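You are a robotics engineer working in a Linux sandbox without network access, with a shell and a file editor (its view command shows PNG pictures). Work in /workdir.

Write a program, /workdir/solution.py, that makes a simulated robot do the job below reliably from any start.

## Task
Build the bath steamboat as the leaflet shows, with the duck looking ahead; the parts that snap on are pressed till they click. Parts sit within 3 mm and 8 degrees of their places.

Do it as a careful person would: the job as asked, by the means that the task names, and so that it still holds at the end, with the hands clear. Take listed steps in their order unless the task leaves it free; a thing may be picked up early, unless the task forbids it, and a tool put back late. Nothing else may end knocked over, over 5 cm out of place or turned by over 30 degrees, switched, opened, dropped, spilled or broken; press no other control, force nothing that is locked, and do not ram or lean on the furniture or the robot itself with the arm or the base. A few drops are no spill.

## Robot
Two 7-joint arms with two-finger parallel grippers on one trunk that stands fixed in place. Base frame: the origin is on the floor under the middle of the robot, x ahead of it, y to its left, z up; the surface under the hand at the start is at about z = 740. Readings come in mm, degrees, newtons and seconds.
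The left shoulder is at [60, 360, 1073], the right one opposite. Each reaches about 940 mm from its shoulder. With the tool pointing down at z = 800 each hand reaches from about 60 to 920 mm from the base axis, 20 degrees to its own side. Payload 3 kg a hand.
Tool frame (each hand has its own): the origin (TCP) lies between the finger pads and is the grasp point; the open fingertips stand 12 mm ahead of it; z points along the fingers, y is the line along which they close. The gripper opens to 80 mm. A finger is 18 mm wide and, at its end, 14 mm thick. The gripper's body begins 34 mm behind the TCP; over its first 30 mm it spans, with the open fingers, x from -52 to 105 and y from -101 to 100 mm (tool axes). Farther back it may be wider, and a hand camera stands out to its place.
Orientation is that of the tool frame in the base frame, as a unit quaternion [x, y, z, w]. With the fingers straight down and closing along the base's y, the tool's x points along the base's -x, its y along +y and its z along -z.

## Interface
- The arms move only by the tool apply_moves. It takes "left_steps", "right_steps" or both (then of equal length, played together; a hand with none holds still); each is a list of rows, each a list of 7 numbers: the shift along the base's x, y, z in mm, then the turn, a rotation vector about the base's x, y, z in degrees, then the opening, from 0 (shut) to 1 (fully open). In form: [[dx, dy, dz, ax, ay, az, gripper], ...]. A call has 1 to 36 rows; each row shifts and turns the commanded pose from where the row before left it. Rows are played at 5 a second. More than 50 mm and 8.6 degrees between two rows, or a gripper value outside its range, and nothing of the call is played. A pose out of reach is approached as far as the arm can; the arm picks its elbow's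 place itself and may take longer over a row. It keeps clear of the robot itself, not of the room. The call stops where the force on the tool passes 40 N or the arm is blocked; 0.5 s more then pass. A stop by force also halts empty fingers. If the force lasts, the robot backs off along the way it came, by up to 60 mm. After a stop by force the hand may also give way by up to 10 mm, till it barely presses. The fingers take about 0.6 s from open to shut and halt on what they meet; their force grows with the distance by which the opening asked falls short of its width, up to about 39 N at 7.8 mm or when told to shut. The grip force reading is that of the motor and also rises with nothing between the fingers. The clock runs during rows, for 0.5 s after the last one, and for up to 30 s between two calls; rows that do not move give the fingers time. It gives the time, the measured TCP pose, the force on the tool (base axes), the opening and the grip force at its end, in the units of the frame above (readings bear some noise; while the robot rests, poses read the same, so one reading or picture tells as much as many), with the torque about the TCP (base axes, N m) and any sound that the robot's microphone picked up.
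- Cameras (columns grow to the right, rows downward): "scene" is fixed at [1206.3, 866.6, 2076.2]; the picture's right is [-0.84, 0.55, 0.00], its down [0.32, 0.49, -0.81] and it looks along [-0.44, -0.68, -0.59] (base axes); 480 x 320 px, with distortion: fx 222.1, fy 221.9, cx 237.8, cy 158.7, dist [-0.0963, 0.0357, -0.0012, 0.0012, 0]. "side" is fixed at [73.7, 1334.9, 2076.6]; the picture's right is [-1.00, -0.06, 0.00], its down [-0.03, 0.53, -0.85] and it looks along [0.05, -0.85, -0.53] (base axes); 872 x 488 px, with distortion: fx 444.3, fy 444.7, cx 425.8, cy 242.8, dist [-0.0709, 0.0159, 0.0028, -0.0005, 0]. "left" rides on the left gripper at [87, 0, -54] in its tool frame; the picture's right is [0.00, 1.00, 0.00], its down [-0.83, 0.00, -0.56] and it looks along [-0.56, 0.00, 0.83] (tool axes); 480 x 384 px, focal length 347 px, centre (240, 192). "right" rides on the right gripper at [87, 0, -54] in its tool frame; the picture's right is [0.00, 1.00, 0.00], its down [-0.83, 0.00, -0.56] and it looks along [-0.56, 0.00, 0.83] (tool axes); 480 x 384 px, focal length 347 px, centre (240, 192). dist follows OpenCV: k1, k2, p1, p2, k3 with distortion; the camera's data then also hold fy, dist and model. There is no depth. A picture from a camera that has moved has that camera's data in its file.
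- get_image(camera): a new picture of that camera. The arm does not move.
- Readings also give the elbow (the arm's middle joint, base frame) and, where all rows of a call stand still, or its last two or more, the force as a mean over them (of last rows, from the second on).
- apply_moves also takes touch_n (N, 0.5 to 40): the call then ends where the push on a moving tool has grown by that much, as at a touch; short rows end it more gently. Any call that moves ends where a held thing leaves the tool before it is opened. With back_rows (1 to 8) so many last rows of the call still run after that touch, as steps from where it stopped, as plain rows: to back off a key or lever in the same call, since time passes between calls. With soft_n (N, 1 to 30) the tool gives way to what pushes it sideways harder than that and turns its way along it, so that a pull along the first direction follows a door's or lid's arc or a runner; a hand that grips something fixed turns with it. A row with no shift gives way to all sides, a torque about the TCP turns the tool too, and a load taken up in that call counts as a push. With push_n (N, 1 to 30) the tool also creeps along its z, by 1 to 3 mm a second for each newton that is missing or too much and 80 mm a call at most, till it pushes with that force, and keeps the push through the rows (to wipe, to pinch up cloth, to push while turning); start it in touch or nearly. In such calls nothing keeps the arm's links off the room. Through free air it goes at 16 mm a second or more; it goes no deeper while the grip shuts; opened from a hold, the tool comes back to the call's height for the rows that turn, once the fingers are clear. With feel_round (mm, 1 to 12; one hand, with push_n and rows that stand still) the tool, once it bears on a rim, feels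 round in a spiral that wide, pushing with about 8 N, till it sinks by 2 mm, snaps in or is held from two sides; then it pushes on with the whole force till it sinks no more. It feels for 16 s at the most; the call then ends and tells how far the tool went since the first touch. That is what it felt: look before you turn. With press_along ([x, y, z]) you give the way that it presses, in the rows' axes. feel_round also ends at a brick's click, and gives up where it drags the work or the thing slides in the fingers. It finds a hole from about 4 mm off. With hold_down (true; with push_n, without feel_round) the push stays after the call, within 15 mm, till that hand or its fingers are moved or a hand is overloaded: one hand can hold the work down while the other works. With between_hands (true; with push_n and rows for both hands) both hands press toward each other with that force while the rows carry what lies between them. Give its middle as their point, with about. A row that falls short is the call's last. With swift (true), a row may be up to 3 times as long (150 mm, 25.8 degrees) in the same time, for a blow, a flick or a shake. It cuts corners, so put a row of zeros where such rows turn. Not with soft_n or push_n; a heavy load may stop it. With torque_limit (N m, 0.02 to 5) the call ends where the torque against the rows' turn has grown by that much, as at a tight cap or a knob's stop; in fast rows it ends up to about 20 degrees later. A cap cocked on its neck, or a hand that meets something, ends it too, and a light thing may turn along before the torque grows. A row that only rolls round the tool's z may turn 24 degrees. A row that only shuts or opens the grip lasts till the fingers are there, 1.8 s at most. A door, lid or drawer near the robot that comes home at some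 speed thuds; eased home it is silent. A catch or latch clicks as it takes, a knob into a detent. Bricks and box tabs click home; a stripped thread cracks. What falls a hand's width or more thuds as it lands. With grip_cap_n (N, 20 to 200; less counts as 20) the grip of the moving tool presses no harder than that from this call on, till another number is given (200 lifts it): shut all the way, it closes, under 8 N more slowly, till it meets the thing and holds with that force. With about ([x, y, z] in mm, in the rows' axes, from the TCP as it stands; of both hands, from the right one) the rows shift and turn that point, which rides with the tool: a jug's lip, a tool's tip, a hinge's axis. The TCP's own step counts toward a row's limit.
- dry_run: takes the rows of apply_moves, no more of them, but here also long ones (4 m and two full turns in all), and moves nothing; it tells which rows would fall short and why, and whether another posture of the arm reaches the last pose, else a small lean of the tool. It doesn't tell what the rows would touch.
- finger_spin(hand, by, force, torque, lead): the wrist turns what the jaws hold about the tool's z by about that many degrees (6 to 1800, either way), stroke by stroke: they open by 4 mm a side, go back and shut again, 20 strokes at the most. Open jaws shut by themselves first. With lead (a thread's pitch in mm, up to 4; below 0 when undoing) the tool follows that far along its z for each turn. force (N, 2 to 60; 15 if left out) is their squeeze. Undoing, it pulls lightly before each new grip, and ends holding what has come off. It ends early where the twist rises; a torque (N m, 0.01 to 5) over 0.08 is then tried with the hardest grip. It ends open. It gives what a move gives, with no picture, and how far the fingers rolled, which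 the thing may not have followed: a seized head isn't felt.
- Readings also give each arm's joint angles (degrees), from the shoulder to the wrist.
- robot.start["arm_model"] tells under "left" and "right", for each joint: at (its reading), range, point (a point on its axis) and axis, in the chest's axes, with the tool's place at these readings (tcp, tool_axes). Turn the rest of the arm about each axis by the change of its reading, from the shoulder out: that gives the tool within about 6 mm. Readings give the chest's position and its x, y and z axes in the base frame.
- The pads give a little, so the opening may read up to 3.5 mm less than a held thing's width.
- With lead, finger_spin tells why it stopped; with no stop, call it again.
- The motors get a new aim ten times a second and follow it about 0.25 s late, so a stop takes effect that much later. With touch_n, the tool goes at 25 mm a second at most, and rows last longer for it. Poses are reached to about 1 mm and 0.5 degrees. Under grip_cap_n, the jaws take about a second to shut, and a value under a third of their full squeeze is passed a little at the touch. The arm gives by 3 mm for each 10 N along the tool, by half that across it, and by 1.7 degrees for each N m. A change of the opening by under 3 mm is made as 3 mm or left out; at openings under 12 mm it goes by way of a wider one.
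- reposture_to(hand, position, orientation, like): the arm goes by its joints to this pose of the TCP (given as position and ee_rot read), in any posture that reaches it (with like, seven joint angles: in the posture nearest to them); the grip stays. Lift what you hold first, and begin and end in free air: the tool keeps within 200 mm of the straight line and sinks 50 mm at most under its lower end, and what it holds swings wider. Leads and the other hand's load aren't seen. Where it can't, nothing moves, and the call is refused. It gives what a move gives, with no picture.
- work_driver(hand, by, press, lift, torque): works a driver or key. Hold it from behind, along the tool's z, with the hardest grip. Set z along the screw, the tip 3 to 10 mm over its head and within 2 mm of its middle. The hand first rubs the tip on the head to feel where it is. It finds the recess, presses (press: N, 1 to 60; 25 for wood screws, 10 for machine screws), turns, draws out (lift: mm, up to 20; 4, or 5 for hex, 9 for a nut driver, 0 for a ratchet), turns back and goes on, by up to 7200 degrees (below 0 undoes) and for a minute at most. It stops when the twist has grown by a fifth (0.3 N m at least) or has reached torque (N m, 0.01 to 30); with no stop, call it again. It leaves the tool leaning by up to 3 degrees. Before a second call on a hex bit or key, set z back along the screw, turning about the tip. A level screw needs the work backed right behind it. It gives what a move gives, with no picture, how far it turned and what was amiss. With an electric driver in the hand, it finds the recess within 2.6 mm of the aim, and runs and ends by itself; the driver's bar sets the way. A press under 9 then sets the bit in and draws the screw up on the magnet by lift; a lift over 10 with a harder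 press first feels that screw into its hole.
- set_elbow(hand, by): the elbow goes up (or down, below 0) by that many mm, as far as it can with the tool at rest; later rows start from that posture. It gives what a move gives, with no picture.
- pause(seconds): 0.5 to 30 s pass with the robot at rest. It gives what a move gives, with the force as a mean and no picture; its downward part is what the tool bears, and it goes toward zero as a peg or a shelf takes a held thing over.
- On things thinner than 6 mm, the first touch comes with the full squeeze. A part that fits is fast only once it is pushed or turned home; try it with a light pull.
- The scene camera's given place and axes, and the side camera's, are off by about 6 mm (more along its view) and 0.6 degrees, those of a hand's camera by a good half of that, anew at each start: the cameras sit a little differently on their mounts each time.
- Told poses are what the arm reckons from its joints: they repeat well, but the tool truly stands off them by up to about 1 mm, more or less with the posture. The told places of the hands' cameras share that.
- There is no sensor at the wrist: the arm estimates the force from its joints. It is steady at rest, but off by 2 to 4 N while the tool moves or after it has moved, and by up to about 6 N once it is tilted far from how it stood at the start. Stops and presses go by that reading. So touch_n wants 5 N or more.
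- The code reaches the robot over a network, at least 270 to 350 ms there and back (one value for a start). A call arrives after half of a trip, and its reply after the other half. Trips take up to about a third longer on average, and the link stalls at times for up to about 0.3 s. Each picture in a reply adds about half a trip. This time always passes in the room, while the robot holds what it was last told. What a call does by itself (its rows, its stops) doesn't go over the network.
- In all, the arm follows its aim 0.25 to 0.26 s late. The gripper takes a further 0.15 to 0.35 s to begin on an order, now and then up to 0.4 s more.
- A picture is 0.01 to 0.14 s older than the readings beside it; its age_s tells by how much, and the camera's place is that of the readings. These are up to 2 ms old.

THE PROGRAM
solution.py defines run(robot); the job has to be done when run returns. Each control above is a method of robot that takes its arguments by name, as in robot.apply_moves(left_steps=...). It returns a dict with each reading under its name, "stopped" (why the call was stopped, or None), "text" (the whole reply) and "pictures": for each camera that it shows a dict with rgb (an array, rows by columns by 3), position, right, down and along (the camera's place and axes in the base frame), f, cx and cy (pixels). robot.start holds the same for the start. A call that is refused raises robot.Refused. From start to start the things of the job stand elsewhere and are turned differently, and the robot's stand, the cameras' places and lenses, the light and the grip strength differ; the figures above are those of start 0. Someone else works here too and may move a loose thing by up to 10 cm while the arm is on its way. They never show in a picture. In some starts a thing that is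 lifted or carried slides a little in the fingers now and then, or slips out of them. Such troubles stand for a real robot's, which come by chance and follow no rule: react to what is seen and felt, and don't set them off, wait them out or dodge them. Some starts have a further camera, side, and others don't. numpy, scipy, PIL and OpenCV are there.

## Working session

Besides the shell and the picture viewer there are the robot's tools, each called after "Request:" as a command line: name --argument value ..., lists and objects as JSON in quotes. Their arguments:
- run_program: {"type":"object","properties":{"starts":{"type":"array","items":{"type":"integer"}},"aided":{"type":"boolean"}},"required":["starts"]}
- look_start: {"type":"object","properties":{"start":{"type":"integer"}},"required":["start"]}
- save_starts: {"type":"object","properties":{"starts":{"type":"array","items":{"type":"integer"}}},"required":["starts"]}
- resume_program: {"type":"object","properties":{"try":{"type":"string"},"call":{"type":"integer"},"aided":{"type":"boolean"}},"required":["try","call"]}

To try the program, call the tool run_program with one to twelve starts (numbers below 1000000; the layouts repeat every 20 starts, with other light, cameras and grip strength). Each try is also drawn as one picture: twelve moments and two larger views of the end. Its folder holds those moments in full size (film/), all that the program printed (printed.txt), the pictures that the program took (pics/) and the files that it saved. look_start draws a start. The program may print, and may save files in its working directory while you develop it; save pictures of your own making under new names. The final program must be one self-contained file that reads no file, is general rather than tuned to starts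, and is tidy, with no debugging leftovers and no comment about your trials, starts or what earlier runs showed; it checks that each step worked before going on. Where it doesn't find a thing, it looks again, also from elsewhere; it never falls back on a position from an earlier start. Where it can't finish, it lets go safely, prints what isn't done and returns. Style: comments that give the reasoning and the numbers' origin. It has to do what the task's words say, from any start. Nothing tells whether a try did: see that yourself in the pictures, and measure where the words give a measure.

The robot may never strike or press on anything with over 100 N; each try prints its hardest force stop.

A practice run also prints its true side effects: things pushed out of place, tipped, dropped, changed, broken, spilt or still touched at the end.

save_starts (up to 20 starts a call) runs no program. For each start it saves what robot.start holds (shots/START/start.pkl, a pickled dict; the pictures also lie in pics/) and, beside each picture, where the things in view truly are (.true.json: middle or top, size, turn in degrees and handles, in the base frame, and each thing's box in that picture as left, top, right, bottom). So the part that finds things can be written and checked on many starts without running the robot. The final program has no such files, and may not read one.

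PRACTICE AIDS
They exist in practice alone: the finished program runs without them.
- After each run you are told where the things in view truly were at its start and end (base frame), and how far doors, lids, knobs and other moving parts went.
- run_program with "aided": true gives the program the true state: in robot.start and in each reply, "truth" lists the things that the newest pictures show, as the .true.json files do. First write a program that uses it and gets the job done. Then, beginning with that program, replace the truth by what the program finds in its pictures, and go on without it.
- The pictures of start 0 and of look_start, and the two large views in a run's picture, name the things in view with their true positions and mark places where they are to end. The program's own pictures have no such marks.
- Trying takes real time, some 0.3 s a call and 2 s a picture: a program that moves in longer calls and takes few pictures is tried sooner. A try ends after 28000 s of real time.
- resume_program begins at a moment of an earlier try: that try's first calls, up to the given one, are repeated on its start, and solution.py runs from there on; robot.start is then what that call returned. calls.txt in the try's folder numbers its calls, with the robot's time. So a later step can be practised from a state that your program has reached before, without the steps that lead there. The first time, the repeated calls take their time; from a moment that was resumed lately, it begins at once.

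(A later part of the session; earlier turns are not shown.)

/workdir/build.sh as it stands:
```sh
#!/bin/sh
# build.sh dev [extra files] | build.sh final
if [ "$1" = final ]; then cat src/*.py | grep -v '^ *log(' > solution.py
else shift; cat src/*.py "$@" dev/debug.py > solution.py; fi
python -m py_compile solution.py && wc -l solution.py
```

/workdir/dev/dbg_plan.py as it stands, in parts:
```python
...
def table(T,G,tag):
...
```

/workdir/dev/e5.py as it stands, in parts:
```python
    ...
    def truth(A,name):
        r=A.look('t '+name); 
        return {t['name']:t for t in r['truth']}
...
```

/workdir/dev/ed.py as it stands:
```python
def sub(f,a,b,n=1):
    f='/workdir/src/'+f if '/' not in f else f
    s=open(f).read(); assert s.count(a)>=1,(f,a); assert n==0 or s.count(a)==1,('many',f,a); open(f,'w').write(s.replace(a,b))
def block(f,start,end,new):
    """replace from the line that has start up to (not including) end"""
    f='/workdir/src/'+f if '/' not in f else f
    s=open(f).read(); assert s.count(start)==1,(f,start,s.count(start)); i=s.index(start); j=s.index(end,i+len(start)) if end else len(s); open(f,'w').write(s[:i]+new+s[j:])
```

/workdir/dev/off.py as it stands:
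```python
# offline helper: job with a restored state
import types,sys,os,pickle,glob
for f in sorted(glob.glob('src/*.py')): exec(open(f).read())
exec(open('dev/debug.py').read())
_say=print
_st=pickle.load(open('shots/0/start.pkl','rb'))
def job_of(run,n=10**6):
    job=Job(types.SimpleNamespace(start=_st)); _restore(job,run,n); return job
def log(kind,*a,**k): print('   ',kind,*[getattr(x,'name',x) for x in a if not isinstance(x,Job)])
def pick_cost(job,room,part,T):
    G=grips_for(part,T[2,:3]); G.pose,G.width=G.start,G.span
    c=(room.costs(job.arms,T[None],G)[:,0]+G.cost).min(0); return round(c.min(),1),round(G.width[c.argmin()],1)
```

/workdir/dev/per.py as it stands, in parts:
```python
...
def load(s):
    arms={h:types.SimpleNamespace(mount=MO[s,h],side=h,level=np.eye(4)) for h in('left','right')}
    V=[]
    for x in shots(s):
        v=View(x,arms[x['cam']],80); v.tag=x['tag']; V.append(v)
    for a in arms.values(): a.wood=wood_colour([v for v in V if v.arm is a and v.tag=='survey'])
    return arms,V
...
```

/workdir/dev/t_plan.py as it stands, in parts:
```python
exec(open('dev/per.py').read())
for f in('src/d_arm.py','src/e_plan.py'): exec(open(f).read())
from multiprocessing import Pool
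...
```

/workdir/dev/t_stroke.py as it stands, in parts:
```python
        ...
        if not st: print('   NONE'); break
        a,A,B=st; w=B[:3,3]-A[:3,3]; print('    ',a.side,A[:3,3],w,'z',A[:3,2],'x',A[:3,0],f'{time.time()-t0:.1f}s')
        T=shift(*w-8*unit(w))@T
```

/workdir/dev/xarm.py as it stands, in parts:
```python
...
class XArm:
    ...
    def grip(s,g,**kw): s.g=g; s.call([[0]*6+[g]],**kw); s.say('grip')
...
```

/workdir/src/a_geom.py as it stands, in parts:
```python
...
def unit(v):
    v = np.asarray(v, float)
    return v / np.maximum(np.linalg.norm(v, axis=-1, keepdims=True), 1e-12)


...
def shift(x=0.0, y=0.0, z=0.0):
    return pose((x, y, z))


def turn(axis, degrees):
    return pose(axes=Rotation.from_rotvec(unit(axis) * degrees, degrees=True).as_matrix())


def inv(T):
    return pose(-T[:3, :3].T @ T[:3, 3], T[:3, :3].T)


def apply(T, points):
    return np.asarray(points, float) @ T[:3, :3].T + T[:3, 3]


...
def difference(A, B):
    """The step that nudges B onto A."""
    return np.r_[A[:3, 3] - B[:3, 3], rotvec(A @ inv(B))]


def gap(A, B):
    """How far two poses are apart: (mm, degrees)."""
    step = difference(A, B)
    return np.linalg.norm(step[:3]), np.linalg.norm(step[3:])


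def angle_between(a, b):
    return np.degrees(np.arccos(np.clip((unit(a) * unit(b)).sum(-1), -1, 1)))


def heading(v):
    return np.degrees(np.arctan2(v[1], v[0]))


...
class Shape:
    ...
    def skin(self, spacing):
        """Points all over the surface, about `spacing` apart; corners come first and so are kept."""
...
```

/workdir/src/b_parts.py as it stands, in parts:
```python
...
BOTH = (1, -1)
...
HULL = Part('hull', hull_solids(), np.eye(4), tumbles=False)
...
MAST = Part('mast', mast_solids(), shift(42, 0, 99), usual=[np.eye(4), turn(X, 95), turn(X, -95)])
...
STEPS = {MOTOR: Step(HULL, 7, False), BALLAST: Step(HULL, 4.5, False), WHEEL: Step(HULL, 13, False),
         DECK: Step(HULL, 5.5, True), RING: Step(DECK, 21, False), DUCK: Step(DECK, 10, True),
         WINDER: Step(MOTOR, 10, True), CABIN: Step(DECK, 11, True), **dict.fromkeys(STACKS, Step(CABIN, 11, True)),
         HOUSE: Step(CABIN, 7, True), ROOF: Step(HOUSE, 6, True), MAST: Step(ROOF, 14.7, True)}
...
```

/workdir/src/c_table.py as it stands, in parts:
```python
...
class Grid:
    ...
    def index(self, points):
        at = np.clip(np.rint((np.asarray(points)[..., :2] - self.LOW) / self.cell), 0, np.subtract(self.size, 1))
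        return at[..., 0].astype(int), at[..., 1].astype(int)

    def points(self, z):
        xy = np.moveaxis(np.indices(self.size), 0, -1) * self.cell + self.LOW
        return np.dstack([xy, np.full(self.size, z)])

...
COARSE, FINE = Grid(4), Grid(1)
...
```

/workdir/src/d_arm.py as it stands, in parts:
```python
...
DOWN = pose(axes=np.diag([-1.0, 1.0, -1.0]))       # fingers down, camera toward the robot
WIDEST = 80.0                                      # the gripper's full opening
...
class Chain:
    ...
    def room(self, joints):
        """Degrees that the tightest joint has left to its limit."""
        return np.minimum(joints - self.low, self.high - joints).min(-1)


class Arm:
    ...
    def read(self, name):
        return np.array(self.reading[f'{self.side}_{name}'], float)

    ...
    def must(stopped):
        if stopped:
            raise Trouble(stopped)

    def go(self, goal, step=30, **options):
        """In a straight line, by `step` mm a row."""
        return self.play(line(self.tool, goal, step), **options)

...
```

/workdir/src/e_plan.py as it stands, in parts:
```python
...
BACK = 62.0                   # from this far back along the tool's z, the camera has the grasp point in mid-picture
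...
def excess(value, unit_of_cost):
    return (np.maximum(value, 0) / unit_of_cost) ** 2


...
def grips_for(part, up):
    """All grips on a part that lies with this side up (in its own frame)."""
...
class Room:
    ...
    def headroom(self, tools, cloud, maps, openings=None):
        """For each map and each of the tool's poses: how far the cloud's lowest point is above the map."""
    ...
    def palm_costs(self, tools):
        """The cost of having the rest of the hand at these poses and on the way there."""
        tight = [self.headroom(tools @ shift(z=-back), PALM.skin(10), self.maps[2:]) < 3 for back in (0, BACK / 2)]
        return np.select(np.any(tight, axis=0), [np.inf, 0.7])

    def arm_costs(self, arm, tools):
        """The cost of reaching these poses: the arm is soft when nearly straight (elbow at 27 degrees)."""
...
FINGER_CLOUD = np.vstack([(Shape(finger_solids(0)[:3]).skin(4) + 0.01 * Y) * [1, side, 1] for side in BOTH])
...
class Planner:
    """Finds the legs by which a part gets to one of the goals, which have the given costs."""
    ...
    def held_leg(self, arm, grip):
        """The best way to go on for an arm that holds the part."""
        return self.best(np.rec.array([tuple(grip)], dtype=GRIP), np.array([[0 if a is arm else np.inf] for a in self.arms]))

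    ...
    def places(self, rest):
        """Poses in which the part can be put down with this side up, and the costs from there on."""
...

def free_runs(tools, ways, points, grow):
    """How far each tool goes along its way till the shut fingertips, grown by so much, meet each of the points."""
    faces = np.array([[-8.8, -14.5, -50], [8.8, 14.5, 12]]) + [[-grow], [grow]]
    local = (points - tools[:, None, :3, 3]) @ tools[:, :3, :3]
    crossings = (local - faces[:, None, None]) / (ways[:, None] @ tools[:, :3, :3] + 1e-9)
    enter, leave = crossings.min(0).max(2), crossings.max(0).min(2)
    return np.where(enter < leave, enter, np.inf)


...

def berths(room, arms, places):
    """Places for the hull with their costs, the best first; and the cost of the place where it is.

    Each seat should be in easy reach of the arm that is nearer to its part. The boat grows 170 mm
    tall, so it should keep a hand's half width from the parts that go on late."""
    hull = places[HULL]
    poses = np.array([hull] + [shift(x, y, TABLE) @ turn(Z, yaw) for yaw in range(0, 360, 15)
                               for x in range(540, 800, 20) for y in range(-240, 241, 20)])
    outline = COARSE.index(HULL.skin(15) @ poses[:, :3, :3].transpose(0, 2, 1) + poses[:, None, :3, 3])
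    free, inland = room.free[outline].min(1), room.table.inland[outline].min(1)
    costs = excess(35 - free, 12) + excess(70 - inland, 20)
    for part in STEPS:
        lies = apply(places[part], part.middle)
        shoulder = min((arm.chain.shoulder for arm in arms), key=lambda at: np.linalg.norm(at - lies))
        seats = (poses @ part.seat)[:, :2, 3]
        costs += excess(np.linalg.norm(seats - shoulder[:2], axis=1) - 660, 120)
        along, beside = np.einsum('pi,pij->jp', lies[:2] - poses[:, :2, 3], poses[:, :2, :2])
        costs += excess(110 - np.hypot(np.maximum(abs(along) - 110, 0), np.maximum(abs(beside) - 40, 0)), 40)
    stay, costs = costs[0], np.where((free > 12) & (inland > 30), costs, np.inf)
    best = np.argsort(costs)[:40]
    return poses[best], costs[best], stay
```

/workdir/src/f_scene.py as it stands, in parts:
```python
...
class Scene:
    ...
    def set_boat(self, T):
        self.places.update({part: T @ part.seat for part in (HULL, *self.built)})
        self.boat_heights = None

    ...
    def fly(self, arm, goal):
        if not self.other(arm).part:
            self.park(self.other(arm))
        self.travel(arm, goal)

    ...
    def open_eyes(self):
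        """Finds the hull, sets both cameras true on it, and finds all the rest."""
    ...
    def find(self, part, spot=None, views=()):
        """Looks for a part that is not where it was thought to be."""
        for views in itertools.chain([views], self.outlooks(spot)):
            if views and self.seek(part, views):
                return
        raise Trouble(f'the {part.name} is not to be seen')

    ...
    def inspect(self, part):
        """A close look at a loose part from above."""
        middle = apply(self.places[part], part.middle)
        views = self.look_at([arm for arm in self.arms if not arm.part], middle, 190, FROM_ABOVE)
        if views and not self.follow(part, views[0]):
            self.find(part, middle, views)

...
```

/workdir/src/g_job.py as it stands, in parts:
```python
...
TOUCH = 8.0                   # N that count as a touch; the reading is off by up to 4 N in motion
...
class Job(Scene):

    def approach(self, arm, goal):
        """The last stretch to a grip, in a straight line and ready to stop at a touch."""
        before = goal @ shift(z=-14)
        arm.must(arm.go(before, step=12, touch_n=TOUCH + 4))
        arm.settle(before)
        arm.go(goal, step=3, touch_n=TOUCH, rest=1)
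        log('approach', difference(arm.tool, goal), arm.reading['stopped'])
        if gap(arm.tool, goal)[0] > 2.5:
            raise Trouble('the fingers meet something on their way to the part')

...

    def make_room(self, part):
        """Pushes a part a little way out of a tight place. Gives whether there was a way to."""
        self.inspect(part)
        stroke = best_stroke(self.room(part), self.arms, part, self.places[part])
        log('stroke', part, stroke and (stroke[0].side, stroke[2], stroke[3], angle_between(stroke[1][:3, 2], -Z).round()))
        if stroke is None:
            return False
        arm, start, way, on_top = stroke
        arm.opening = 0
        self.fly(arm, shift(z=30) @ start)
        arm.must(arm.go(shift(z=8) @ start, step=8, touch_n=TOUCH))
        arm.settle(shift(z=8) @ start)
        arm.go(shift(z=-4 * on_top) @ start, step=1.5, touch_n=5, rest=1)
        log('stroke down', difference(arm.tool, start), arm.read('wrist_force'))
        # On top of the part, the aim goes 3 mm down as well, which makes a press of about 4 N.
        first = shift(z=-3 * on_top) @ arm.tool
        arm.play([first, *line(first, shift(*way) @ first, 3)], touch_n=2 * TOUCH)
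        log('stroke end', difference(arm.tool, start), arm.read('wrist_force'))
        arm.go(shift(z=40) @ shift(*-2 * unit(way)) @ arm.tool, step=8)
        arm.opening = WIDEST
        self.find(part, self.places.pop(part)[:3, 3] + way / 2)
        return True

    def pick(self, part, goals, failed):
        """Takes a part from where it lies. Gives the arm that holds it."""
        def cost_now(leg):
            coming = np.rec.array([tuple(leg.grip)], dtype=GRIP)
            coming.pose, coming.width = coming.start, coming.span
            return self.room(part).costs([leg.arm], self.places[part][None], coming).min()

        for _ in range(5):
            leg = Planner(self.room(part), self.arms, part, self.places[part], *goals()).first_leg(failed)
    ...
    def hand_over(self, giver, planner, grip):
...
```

View /workdir/tmp/v.png

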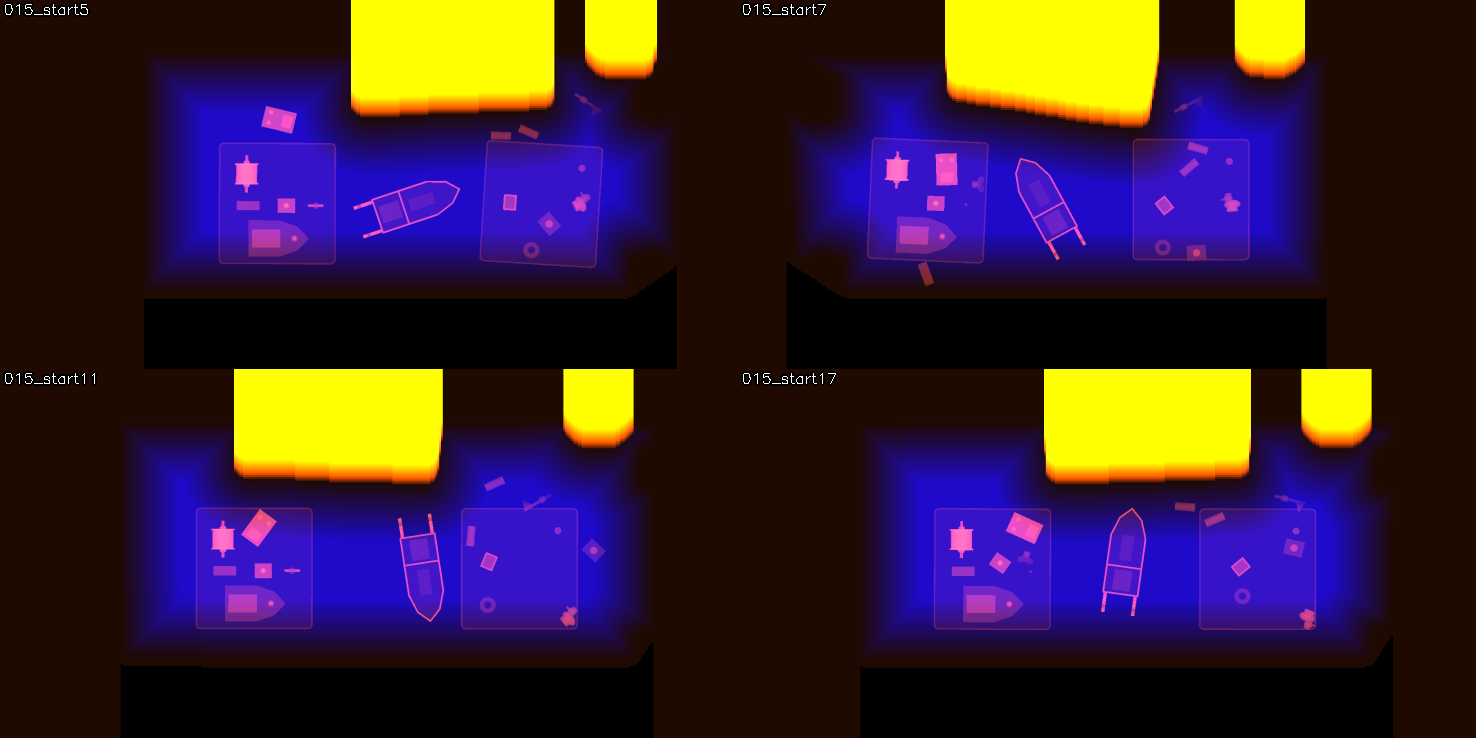

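```bash
cd /workdir && cat > dev/t2.py <<'E'
exec(open('dev/off.py').read())
for s in sys.argv[1:]:
    job=job_of('runs/'+s); job.built=list(STEPS)[:-1]; job.set_boat(job.places[HULL]); room=job.room(MAST); T=job.places[MAST]
    m=apply(T,MAST.skin(2.5)).mean(0); print(s,m)
    for d in (0,15):
      P=list(itertools.product(range(0,360,10),range(-60,61,6),range(-18,19,6)))
      tools=np.array([shift(*m)@shift(d)@turn(Z,a)@turn(Y,p)@turn(X,r)@DOWN for a,p,r in P])
      tools[:,2,3]+=0.7-room.headroom(tools,FINGER_CLOUD,room.maps[:1])[0]
      pc=room.palm_costs(tools); ac=room.arm_costs(job.arms[1],tools); c=pc+ac
      print(d,np.isfinite(pc).sum(),np.isfinite(ac).sum(),np.isfinite(c).sum(),[(P[k],round(pc[k],1),round(ac[k],1)) for k in np.argsort(c)[:8]])
E
python dev/t2.py 015_start5 015_start7 | sed 's/np.float64//g'
```

```text
015_start5 [ 931.4 -484.9  745.8]
0 325 224 11 [((190, 42, 12), (0.7), (3.8)), ((200, 36, 18), (0.0), (5.4)), ((180, 42, 0), (0.7), (5.1)), ((170, 42, -12), (0.0), (5.9)), ((210, 48, 6), (0.0), (6.2)), ((200, 42, 18), (0.0), (6.5)), ((170, 48, -6), (0.7), (5.9)), ((160, 48, -18), (0.7), (6.0))]
15 134 0 0 [((0, -60, -18), (inf), (inf)), ((0, -60, -12), (inf), (inf)), ((0, -60, -6), (inf), (inf)), ((0, -60, 0), (inf), (inf)), ((0, -60, 6), (inf), (inf)), ((0, -60, 12), (inf), (inf)), ((0, -60, 18), (inf), (inf)), ((0, -54, -18), (inf), (inf))]
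015_start7 [ 925.1 -179.6  746.1]
0 785 135 2 [((180, 42, -18), (0.7), (4.7)), ((190, 42, -12), (0.7), (6.0)), ((350, 48, -12), (inf), (inf)), ((350, 48, -6), (inf), (inf)), ((350, 48, 0), (inf), (inf)), ((350, 48, 6), (inf), (inf)), ((350, 48, 12), (inf), (inf)), ((350, 48, 18), (inf), (inf))]
15 617 0 0 [((0, -60, -18), (inf), (inf)), ((0, -60, -12), (inf), (inf)), ((0, -60, -6), (inf), (inf)), ((0, -60, 0), (inf), (inf)), ((0, -60, 6), (inf), (inf)), ((0, -60, 12), (inf), (inf)), ((0, -60, 18), (inf), (inf)), ((0, -54, -18), (inf), (inf))]
```

```bash
cd /workdir && python - <<'E'
exec(open('dev/ed.py').read())
block('e_plan.py','def free_runs(','def berths(','''def free_runs(tools, openings, ways, points, grow):
    """How far each tool goes along its way till a fingertip, grown by so much, meets each of the points."""
    local = np.float32((points - tools[:, None, :3, 3]) @ tools[:, :3, :3])
    rates = np.float32(ways[:, None] @ tools[:, :3, :3] + 1e-9)
    runs = np.full(local.shape[:2], np.inf)
    for side in BOTH:
        crossings = (local - np.float32(openings[:, None, None] / 2 * side * Y)) / rates
        faces = np.array([[-8.8 - grow, -grow * side, -50], [8.8 + grow, (14.5 + grow) * side, 12 + grow]], 'f')
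        crossings = crossings - faces[:, None, None] / rates
        enter, leave = crossings.min(0).max(2), crossings.max(0).min(2)
        runs = np.where(enter < leave, np.minimum(runs, enter), runs)
    return runs


def best_stroke(room, arms, part, T, tries=5000):
    """A stroke of the fingertips that pushes a part to where it has more room and is in easier reach.

    Many are tried out at random. Gives the arm, its opening and the tool's first and last pose; or None."""
    skin, dice = apply(T, part.skin(3)), np.random.default_rng(0)
    middle = skin.mean(0)
    arm = min(arms, key=lambda arm: np.linalg.norm(middle - arm.chain.shoulder))
    # What is gained if the part goes straight, for each heading and each 2 mm.
    headings = np.array([turn(Z, yaw)[:3, 0] for yaw in range(0, 360, 10)])
    paths = skin + headings[:, None, None] * np.arange(0, 91, 2)[:, None, None]
    at, reach = COARSE.index(paths), np.linalg.norm((paths.mean(2) - arm.chain.shoulder)[..., :2], axis=2)
    trouble = excess(25 - room.free[at], 8).mean(2) + excess(100 - room.table.inland[at].min(2), 35) + excess(reach - 740, 50)
    blocked = np.maximum.accumulate(room.heights[FINE.index(paths)] > paths[..., 2] + 2.5, axis=1).mean(2)
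    gains = np.where(blocked > blocked[:, :1] + 0.03, 0, trouble[:, :1] - trouble)
    # The hand's turns in which the arm gets to the part's near end.
    near_end = skin[np.linalg.norm(skin - arm.chain.shoulder, axis=1).argmin()] + 8 * Z
    turns = np.array([shift(*near_end) @ turn(Z, yaw) @ turn(Y, pitch) @ turn(X, roll) @ DOWN
                      for yaw in range(0, 360, 10) for pitch in range(-48, 49, 8) for roll in (-10, 0, 10)])
    odds = [np.maximum(gains.max(1) - 0.2, 0), 1 / (1 + room.arm_costs(arm, turns))]
    if not all(map(np.any, odds)):
        return None
    heading_, turn_ = (dice.choice(len(p), tries, p=p / p.sum()) for p in odds)
    ways, tools, openings = headings[heading_], turns[turn_], dice.choice([0, WIDEST], tries)
    far = 2 * (gains - np.arange(gains.shape[1]) / 50).argmax(1)[heading_].clip(12)
    sideways = np.cross(Z, ways)
    tools[:, :3, 3] = (middle + sideways * dice.uniform(-0.8, 0.8, (tries, 1)) * part.radius
                       + tools[:, :3, 1] * (openings / 2 * dice.choice(BOTH, tries))[:, None])

    def moved(by):
        result = tools.copy()
        result[:, :3, 3] += np.clip(by, -200, 200)[:, None] * ways
        return result

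    def headroom(*runs):
        return np.min([room.headroom(moved(run), FINGER_CLOUD, room.maps[:1], openings)[0] for run in runs], axis=0)
    # Each stroke begins just behind the part, and goes as low as it can all the way.
    tools[:, 2, 3] -= headroom(0 * far) + 5
    tools = moved(free_runs(tools, openings, ways, skin, 2 if np.ptp(skin[:, 2]) < 25 else 12).min(1) - 2)
    tools[:, 2, 3] -= headroom(*np.linspace(0, far + 10, 7)) - 0.7
    runs = free_runs(tools, openings, ways, skin, -1.5)
    first = runs.min(1)
    # A part that is not pushed on both sides of its middle turns away, and so goes less far.
    levers = np.ma.array(sideways @ (skin - middle).T, mask=~(runs < first[:, None] + 1.5))
    lever = np.maximum(levers.min(1), -levers.max(1)).filled(99).clip(1)
    gain = gains[heading_, np.int32(np.minimum(far, 600 / lever) / (1 + (lever / 20) ** 2) / 2)]
    costs = np.where((gain > 0.2) & (first < 20), excess(angle_between(tools[:, :3, 2], -Z), 70) + first / 20 - gain, np.inf)
    some = np.flatnonzero(np.isfinite(costs))
    starts, ends = tools[some], moved(first - 1.5 + far)[some]
    costs = costs[some] + np.max([room.palm_costs(tools) + room.arm_costs(arm, tools) / 4 for tools in (starts, ends)], axis=0)
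    if np.isinf(costs.min(initial=np.inf)):
        return None
    k = costs.argmin()
    log('stroke cost', np.isfinite(costs).sum(), np.array([costs[k], gain[some][k], lever[some][k], far[some][k], first[some][k]]))
    return arm, openings[some][k], starts[k], ends[k]


''')
sub('dev/t_stroke.py',"a,A,B=st;","a,o,A,B=st;")
sub('dev/t_stroke.py',"a.side,A","a.side,o,A")
E
python dev/t_stroke.py 015_start1 015_start5 015_start7 015_start11 015_start17 | sed 's/np.float64//g'; python - <<'E'
import json,glob
for s in (5,7):
    for f in glob.glob(f'/workdir/shots/{s}/pics/*scene.true.json'):
        d=json.load(open(f)); d=d if isinstance(d,list) else d.get('things',d)
        print([ (t['name'],t.get('centre'),t.get('size'),t.get('yaw')) for t in d if 'leaf' in t['name'] or 'shirt' in t['name']])
E
```

```text
015_start1 [ 853.9 -391.   751.3] -81 pick ((inf), (12.8)) inland 97.5
    stroke cost 563 [-1.9  2.2  1.1 68.   5.2]
     right 0.0 [ 860.8 -335.2  757.2] [  0.  -71.7   0. ] z [ 0.3 -0.2 -0.9] x [ 1.  -0.   0.3] 3.5s
015_start1 [ 853.9 -454.7  751.3] -81 pick ((3.4), (15.5)) inland 131.125
    stroke cost 1355 [  -7.5    0.4   21.1   52.  -175.3]
     right 80.0 [ 668.7 -499.9  763.7] [117.2  42.7   0. ] z [ 0.5  0.  -0.8] x [-0.8 -0.3 -0.5] 5.3s
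015_start1 [ 963.6 -414.8  751.3] -81 pick ((inf), (12.8)) inland 44.8125
   NONE
015_start5 [ 923.2 -481.7  744.9] -124 pick ((inf), (12.8)) inland 64.0
    stroke cost 94 [ -17.6    6.4    1.    90.  -229.3]
     right 80.0 [ 758.1 -541.7  764. ] [121.9  70.4   0. ] z [ 0.4  0.1 -0.9] x [-0.9  0.2 -0.4] 4.3s
015_start5 [1038.2 -415.3  744.9] -124 pick ((inf), (12.8)) inland 0.0
   NONE
015_start7 [ 918.4 -185.3  745. ] -62 pick ((inf), (12.8)) inland 68.0
    stroke cost 105 [ -16.3    6.     1.    88.  -219. ]
     right 80.0 [ 817.3 -312.3  767.1] [ 66.2 114.7   0. ] z [ 0.5  0.2 -0.8] x [-0.8  0.  -0.5] 5.7s
015_start7 [980.6 -77.5 745. ] -62 pick ((inf), (12.8)) inland 0.0
   NONE
015_start11 [ 869.8 -370.4  745. ] 121 pick ((5.0), (6.0)) inland 132.625
    stroke cost 1053 [-1.9  2.2  7.8 24.   4. ]
     right 0.0 [ 834.8 -334.5  768.7] [ 20.3 -17.    0. ] z [ 0.2  0.1 -1. ] x [-0.9  0.3 -0.1] 4.6s
015_start11 [ 883.9 -382.3  745. ] 121 pick ((3.4), (14.4)) inland 112.6875
   NONE
015_start17 [ 860.9 -405.6  751.5] -104 pick ((4.6), (6.0)) inland 88.75
    stroke cost 352 [-0.6  1.   1.  88.   5.5]
     right 0.0 [ 879.  -354.7  755.5] [-16.  -90.6   0. ] z [ 0.4 -0.1 -0.9] x [-0.9  0.2 -0.4] 3.9s
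015_start17 [ 846.4 -488.3  751.5] -104 pick ((5.7), (17.9)) inland 127.0625
    stroke cost 762 [ -11.9    0.6   17.2   40.  -229.6]
     right 0.0 [ 681.2 -595.7  757.2] [146.4 122.8   0. ] z [ 0.2 -0.2 -0.9] x [-0.2  0.9 -0.3] 3.6s
015_start17 [ 986.6 -370.6  751.5] -104 pick ((inf), (12.8)) inland 36.0
   NONE
[]
[]
```

```bash
cd /workdir && python - <<'E'
exec(open('dev/ed.py').read())
sub('e_plan.py',"(gain > 0.2) & (first < 20)","(gain > 0.2) & (first > 2) & (first < 20)")
E
python dev/t_stroke.py 015_start1 015_start5 015_start7 015_start11 015_start17 | sed 's/np.float64//g'; python - <<'E'
import pickle
T=pickle.load(open('/workdir/tmp/truth.pkl','rb'))
import json,glob
for s in (5,7):
    seen=0
    for f in glob.glob(f'/workdir/shots/{s}/pics/*.true.json'):
        d=json.load(open(f)); d=d if isinstance(d,list) else list(d.values())[0]
        for t in d:
            if 'leaf' in str(t) and not seen: print(s,str(t)[:400]); seen=1
E
```

```text
015_start1 [ 853.9 -391.   751.3] -81 pick ((inf), (12.8)) inland 97.5
    stroke cost 561 [-1.9  2.2  1.1 68.   5.2]
     right 0.0 [ 860.8 -335.2  757.2] [  0.  -71.7   0. ] z [ 0.3 -0.2 -0.9] x [ 1.  -0.   0.3] 2.9s
015_start1 [ 853.9 -454.7  751.3] -81 pick ((3.4), (15.5)) inland 131.125
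    stroke cost 1353 [-1.1  1.7  4.9 58.   7.3]
     right 0.0 [ 878.4 -436.1  757.2] [-62.8 -11.1   0. ] z [ 0.3 -0.1 -0.9] x [0.9 0.2 0.3] 3.3s
015_start1 [ 798.9 -464.4  751.3] -81 pick ((0.3), (12.8)) inland 160.0
015_start5 [ 923.2 -481.7  744.9] -124 pick ((inf), (12.8)) inland 64.0
    stroke cost 4 [-1.   2.7 10.1 66.  16.5]
     right 80.0 [ 901.9 -538.   759.9] [-70.2  40.5   0. ] z [ 0.4 -0.5 -0.8] x [ 0.5 -0.6  0.6] 3.1s
015_start5 [ 859.9 -445.2  744.9] -124 pick ((3.1), (12.8)) inland 44.8125
    stroke cost 440 [-2.3  2.7  2.2 78.   6.1]
     right 0.0 [ 870.5 -410.9  755.5] [-14.3 -81.4   0. ] z [ 0.4 -0.1 -0.9] x [ 0.9 -0.3  0.4] 2.9s
015_start5 [ 847.  -518.7  744.9] -124 pick ((3.7), (6.0)) inland 106.3125
    stroke cost 275 [-1.6  2.4  1.  84.   9.9]
     right 0.0 [ 888.7 -515.1  757.7] [-80.  -46.2   0. ] z [ 0.4  0.  -0.9] x [-0.8 -0.5 -0.4] 2.8s
015_start5 [ 773.9 -560.9  744.9] -124 pick ((0.4), (12.8)) inland 120.6875
015_start7 [ 918.4 -185.3  745. ] -62 pick ((inf), (12.8)) inland 68.0
    stroke cost 3 [ 0.5  1.4 13.2 34.   6.7]
     right 0.0 [ 901.4 -131.8  757.6] [  0.  -39.2   0. ] z [ 0.6  0.2 -0.8] x [ 0.8 -0.   0.6] 3.1s
015_start7 [ 918.4 -216.5  745. ] -62 pick ((inf), (12.8)) inland 96.0
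    stroke cost 13 [-1.2  3.2  5.3 90.  10.2]
     right 80.0 [ 934.8 -227.4  763. ] [-33.8 -92.8   0. ] z [ 0.7 -0.1 -0.8] x [0.8 0.1 0.6] 3.2s
015_start7 [ 887.4 -301.8  745. ] -62 pick ((4.6), (17.8)) inland 125.4375
    stroke cost 726 [-2.2  3.1  1.  82.  10.3]
     right 0.0 [ 904.9 -271.2  757.7] [-45.4 -78.6   0. ] z [ 0.4 -0.  -0.9] x [-0.9 -0.3 -0.4] 3.3s
015_start7 [ 846.  -373.5  745. ] -62 pick ((1.3), (12.8)) inland 148.0
015_start11 [ 869.8 -370.4  745. ] 121 pick ((5.0), (6.0)) inland 132.625
    stroke cost 1053 [-1.9  2.2  7.8 24.   4. ]
     right 0.0 [ 834.8 -334.5  768.7] [ 20.3 -17.    0. ] z [ 0.2  0.1 -1. ] x [-0.9  0.3 -0.1] 3.8s
015_start11 [ 883.9 -382.3  745. ] 121 pick ((3.4), (14.4)) inland 112.6875
   NONE
015_start17 [ 860.9 -405.6  751.5] -104 pick ((4.6), (6.0)) inland 88.75
    stroke cost 352 [-0.6  1.   1.  88.   5.5]
     right 0.0 [ 879.  -354.7  755.5] [-16.  -90.6   0. ] z [ 0.4 -0.1 -0.9] x [-0.9  0.2 -0.4] 3.3s
015_start17 [ 846.4 -488.3  751.5] -104 pick ((5.7), (17.9)) inland 127.0625
    stroke cost 751 [-1.4  2.   1.  62.  10.2]
     right 80.0 [ 851. -529.  755.] [-66.4 -24.2   0. ] z [ 0.2 -0.1 -1. ] x [ 0.8 -0.5  0.3] 3.5s
015_start17 [ 787.4 -509.8  751.5] -104 pick ((0.3), (12.8)) inland 156.75Traceback (most recent call last):
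  File "<stdin>", line 8, in <module>
TypeError: 'float' object is not iterable
```

```bash
cd /workdir && python - <<'E'
exec(open('dev/ed.py').read())
block('e_plan.py','def best_stroke(','def berths(','''class Strokes:
    """Strokes of the fingertips that push a part to where it has more room and is in easier reach."""
    dice = np.random.default_rng(0)

    def __init__(self, room, arms, part, T):
        self.room, self.part, self.skin = room, part, apply(T, part.skin(3))
        self.arm = min(arms, key=lambda arm: np.linalg.norm(T[:3, 3] - arm.chain.shoulder))
        shoulder = self.arm.chain.shoulder
        # What is gained if the part goes straight, for each heading and each 2 mm.
        self.ways = np.array([turn(Z, yaw)[:3, 0] for yaw in range(0, 360, 10)])
        paths = self.skin + self.ways[:, None, None] * np.arange(0, 91, 2)[:, None, None]
        at, reach = COARSE.index(paths), np.linalg.norm((paths.mean(2) - shoulder)[..., :2], axis=2)
        costs = excess(25 - room.free[at], 8).mean(2) + excess(100 - room.table.inland[at].min(2), 35) + excess(reach - 740, 50)
        blocked = np.maximum.accumulate(room.heights[FINE.index(paths)] > paths[..., 2] + 2.5, axis=1).mean(2)
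        self.gains = np.where(blocked > blocked[:, :1] + 0.03, 0, costs[:, :1] - costs)
        # The hand's turns, with odds by how easily the arm gets to the part's near end in them.
        near_end = self.skin[np.linalg.norm(self.skin - shoulder, axis=1).argmin()] + 8 * Z
        self.turns = np.array([shift(*near_end) @ turn(Z, yaw) @ turn(Y, pitch) @ turn(X, roll) @ DOWN
                               for yaw in range(0, 360, 10) for pitch in range(-48, 49, 8) for roll in (-10, 0, 10)])
        self.odds = np.maximum(self.gains.max(1) - 0.2, 0), 1 / (1 + room.arm_costs(self.arm, self.turns))

    def best(self):
        """The best of many strokes drawn at random, as (cost, opening, first pose, last pose); or None."""
        found = []
        for _ in range(8 * all(map(np.any, self.odds))):
            if len(found) < 40:
                found += self.drawn(4000)
        log('strokes', len(found))
        return min(found, key=lambda stroke: stroke[0], default=None)

    def drawn(self, count):
        """Those of so many random strokes that can be made and are of use."""
        room, skin, dice = self.room, self.skin, self.dice
        way, tool = (dice.choice(len(odds), count, p=odds / odds.sum()) for odds in self.odds)
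        ways, tools, openings = self.ways[way], self.turns[tool], dice.choice([0, 0, 40, WIDEST], count)
        far = 2 * (self.gains - np.arange(self.gains.shape[1]) / 50).argmax(1)[way].clip(12)
        sideways = np.cross(Z, ways)
        tools[:, :3, 3] = (skin.mean(0) + sideways * dice.uniform(-0.8, 0.8, (count, 1)) * self.part.radius
                           + tools[:, :3, 1] * (openings / 2 * dice.choice(BOTH, count))[:, None])

        def moved(by):
            result = tools.copy()
            result[:, :3, 3] += np.clip(by, -200, 200)[:, None] * ways
            return result

        def headroom(*runs):
            return np.min([room.headroom(moved(run), FINGER_CLOUD, room.maps[:1], openings)[0] for run in runs], axis=0)
        # Each stroke begins just behind the part, and keeps as low as it can all the way.
        tools[:, 2, 3] -= headroom(0 * far) + 5
        tools = moved(free_runs(tools, openings, ways, skin, 2 if np.ptp(skin[:, 2]) < 25 else 12).min(1) - 2)
        tools[:, 2, 3] -= headroom(*np.linspace(0, far + 10, 7)) - 0.7
        runs = free_runs(tools, openings, ways, skin, -1.5)
        first = runs.min(1)
        # A part that is not pushed on both sides of its middle turns away, and so goes less far.
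        levers = np.ma.array(sideways @ (skin - skin.mean(0)).T, mask=~(runs < first[:, None] + 1.5))
        lever = np.maximum(levers.min(1), -levers.max(1)).filled(99).clip(1)
        gains = self.gains[way, np.int32(np.minimum(far, 600 / lever) / (1 + (lever / 20) ** 2) / 2)]
        some = (gains > 0.2) & (first > 2) & (first < 20)
        ends = tools[some], moved(first - 1.5 + far)[some]
        costs = ((excess(angle_between(tools[:, :3, 2], -Z), 70) + first / 20 - gains)[some]
                 + np.max([room.palm_costs(end) + room.arm_costs(self.arm, end) / 4 for end in ends], axis=0))
        return [stroke for stroke in zip(costs, openings[some], *ends) if np.isfinite(stroke[0])]


''')
block('g_job.py','    def make_room(','    def pick(','''    def make_room(self, part):
        """Pushes a part out of a tight or far place. Gives whether there was a way to."""
        self.inspect(part)
        strokes = Strokes(self.room(part), self.arms, part, self.places[part])
        arm, stroke = strokes.arm, strokes.best()
        log('stroke', part, stroke and np.r_[stroke[:2], stroke[2][:3, 3], stroke[3][:3, 3] - stroke[2][:3, 3], angle_between(stroke[2][:3, 2], -Z)])
        if stroke is None:
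            return False
        _, arm.opening, start, end = stroke
        self.fly(arm, start @ shift(z=-BACK))
        self.approach(arm, start, within=10)
        arm.go(shift(z=arm.tool[2, 3] - start[2, 3]) @ end, step=4, touch_n=2 * TOUCH)
        log('stroke end', difference(arm.tool, end), arm.read('wrist_force'), arm.read('joint angles'))
        arm.must(arm.go(shift(*3 * unit(start[:3, 3] - end[:3, 3])) @ arm.tool @ shift(z=-BACK), step=10))
        self.find(part, self.places.pop(part)[:3, 3] + (end - start)[:3, 3] / 2)
        return True

''')
sub('g_job.py','def approach(self, arm, goal):','def approach(self, arm, goal, within=2.5):')
sub('g_job.py','if gap(arm.tool, goal)[0] > 2.5:','if gap(arm.tool, goal)[0] > within:')
E
cat > dev/e8.py <<'E'
def run(robot):
    job=Job(robot); job.open_eyes(); log('state',job)
    for k in range(7):
        T=job.places[MAST]
        room=job.room(MAST); G=grips_for(MAST,T[2,:3]); G.pose,G.width=G.start,G.span
        c=(room.costs(job.arms,T[None],G)[:,0]+G.cost).min(0); log('pickcost',round(c.min(),1),G.width[c.argmin()].round(),apply(T,MAST.middle),round(heading(T[:3,2])))
        if c.min()<2.5 or not job.make_room(MAST): break
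    goals=lambda:(job.places[HULL]@MAST.seat@MAST.twins,)
    arm=job.pick(MAST,goals,[])
    planner = Planner(job.room(), job.arms, MAST, arm.tool @ inv(arm.grip.pose), *goals())
    leg = planner.held_leg(arm, arm.grip); log('plan', MAST, leg, arm.tool @ inv(arm.grip.pose))
    if leg.kind=='hand': arm=job.hand_over(arm,planner,leg.goal)
E
./build.sh dev dev/e8.py
```

```text
2017 solution.py
```

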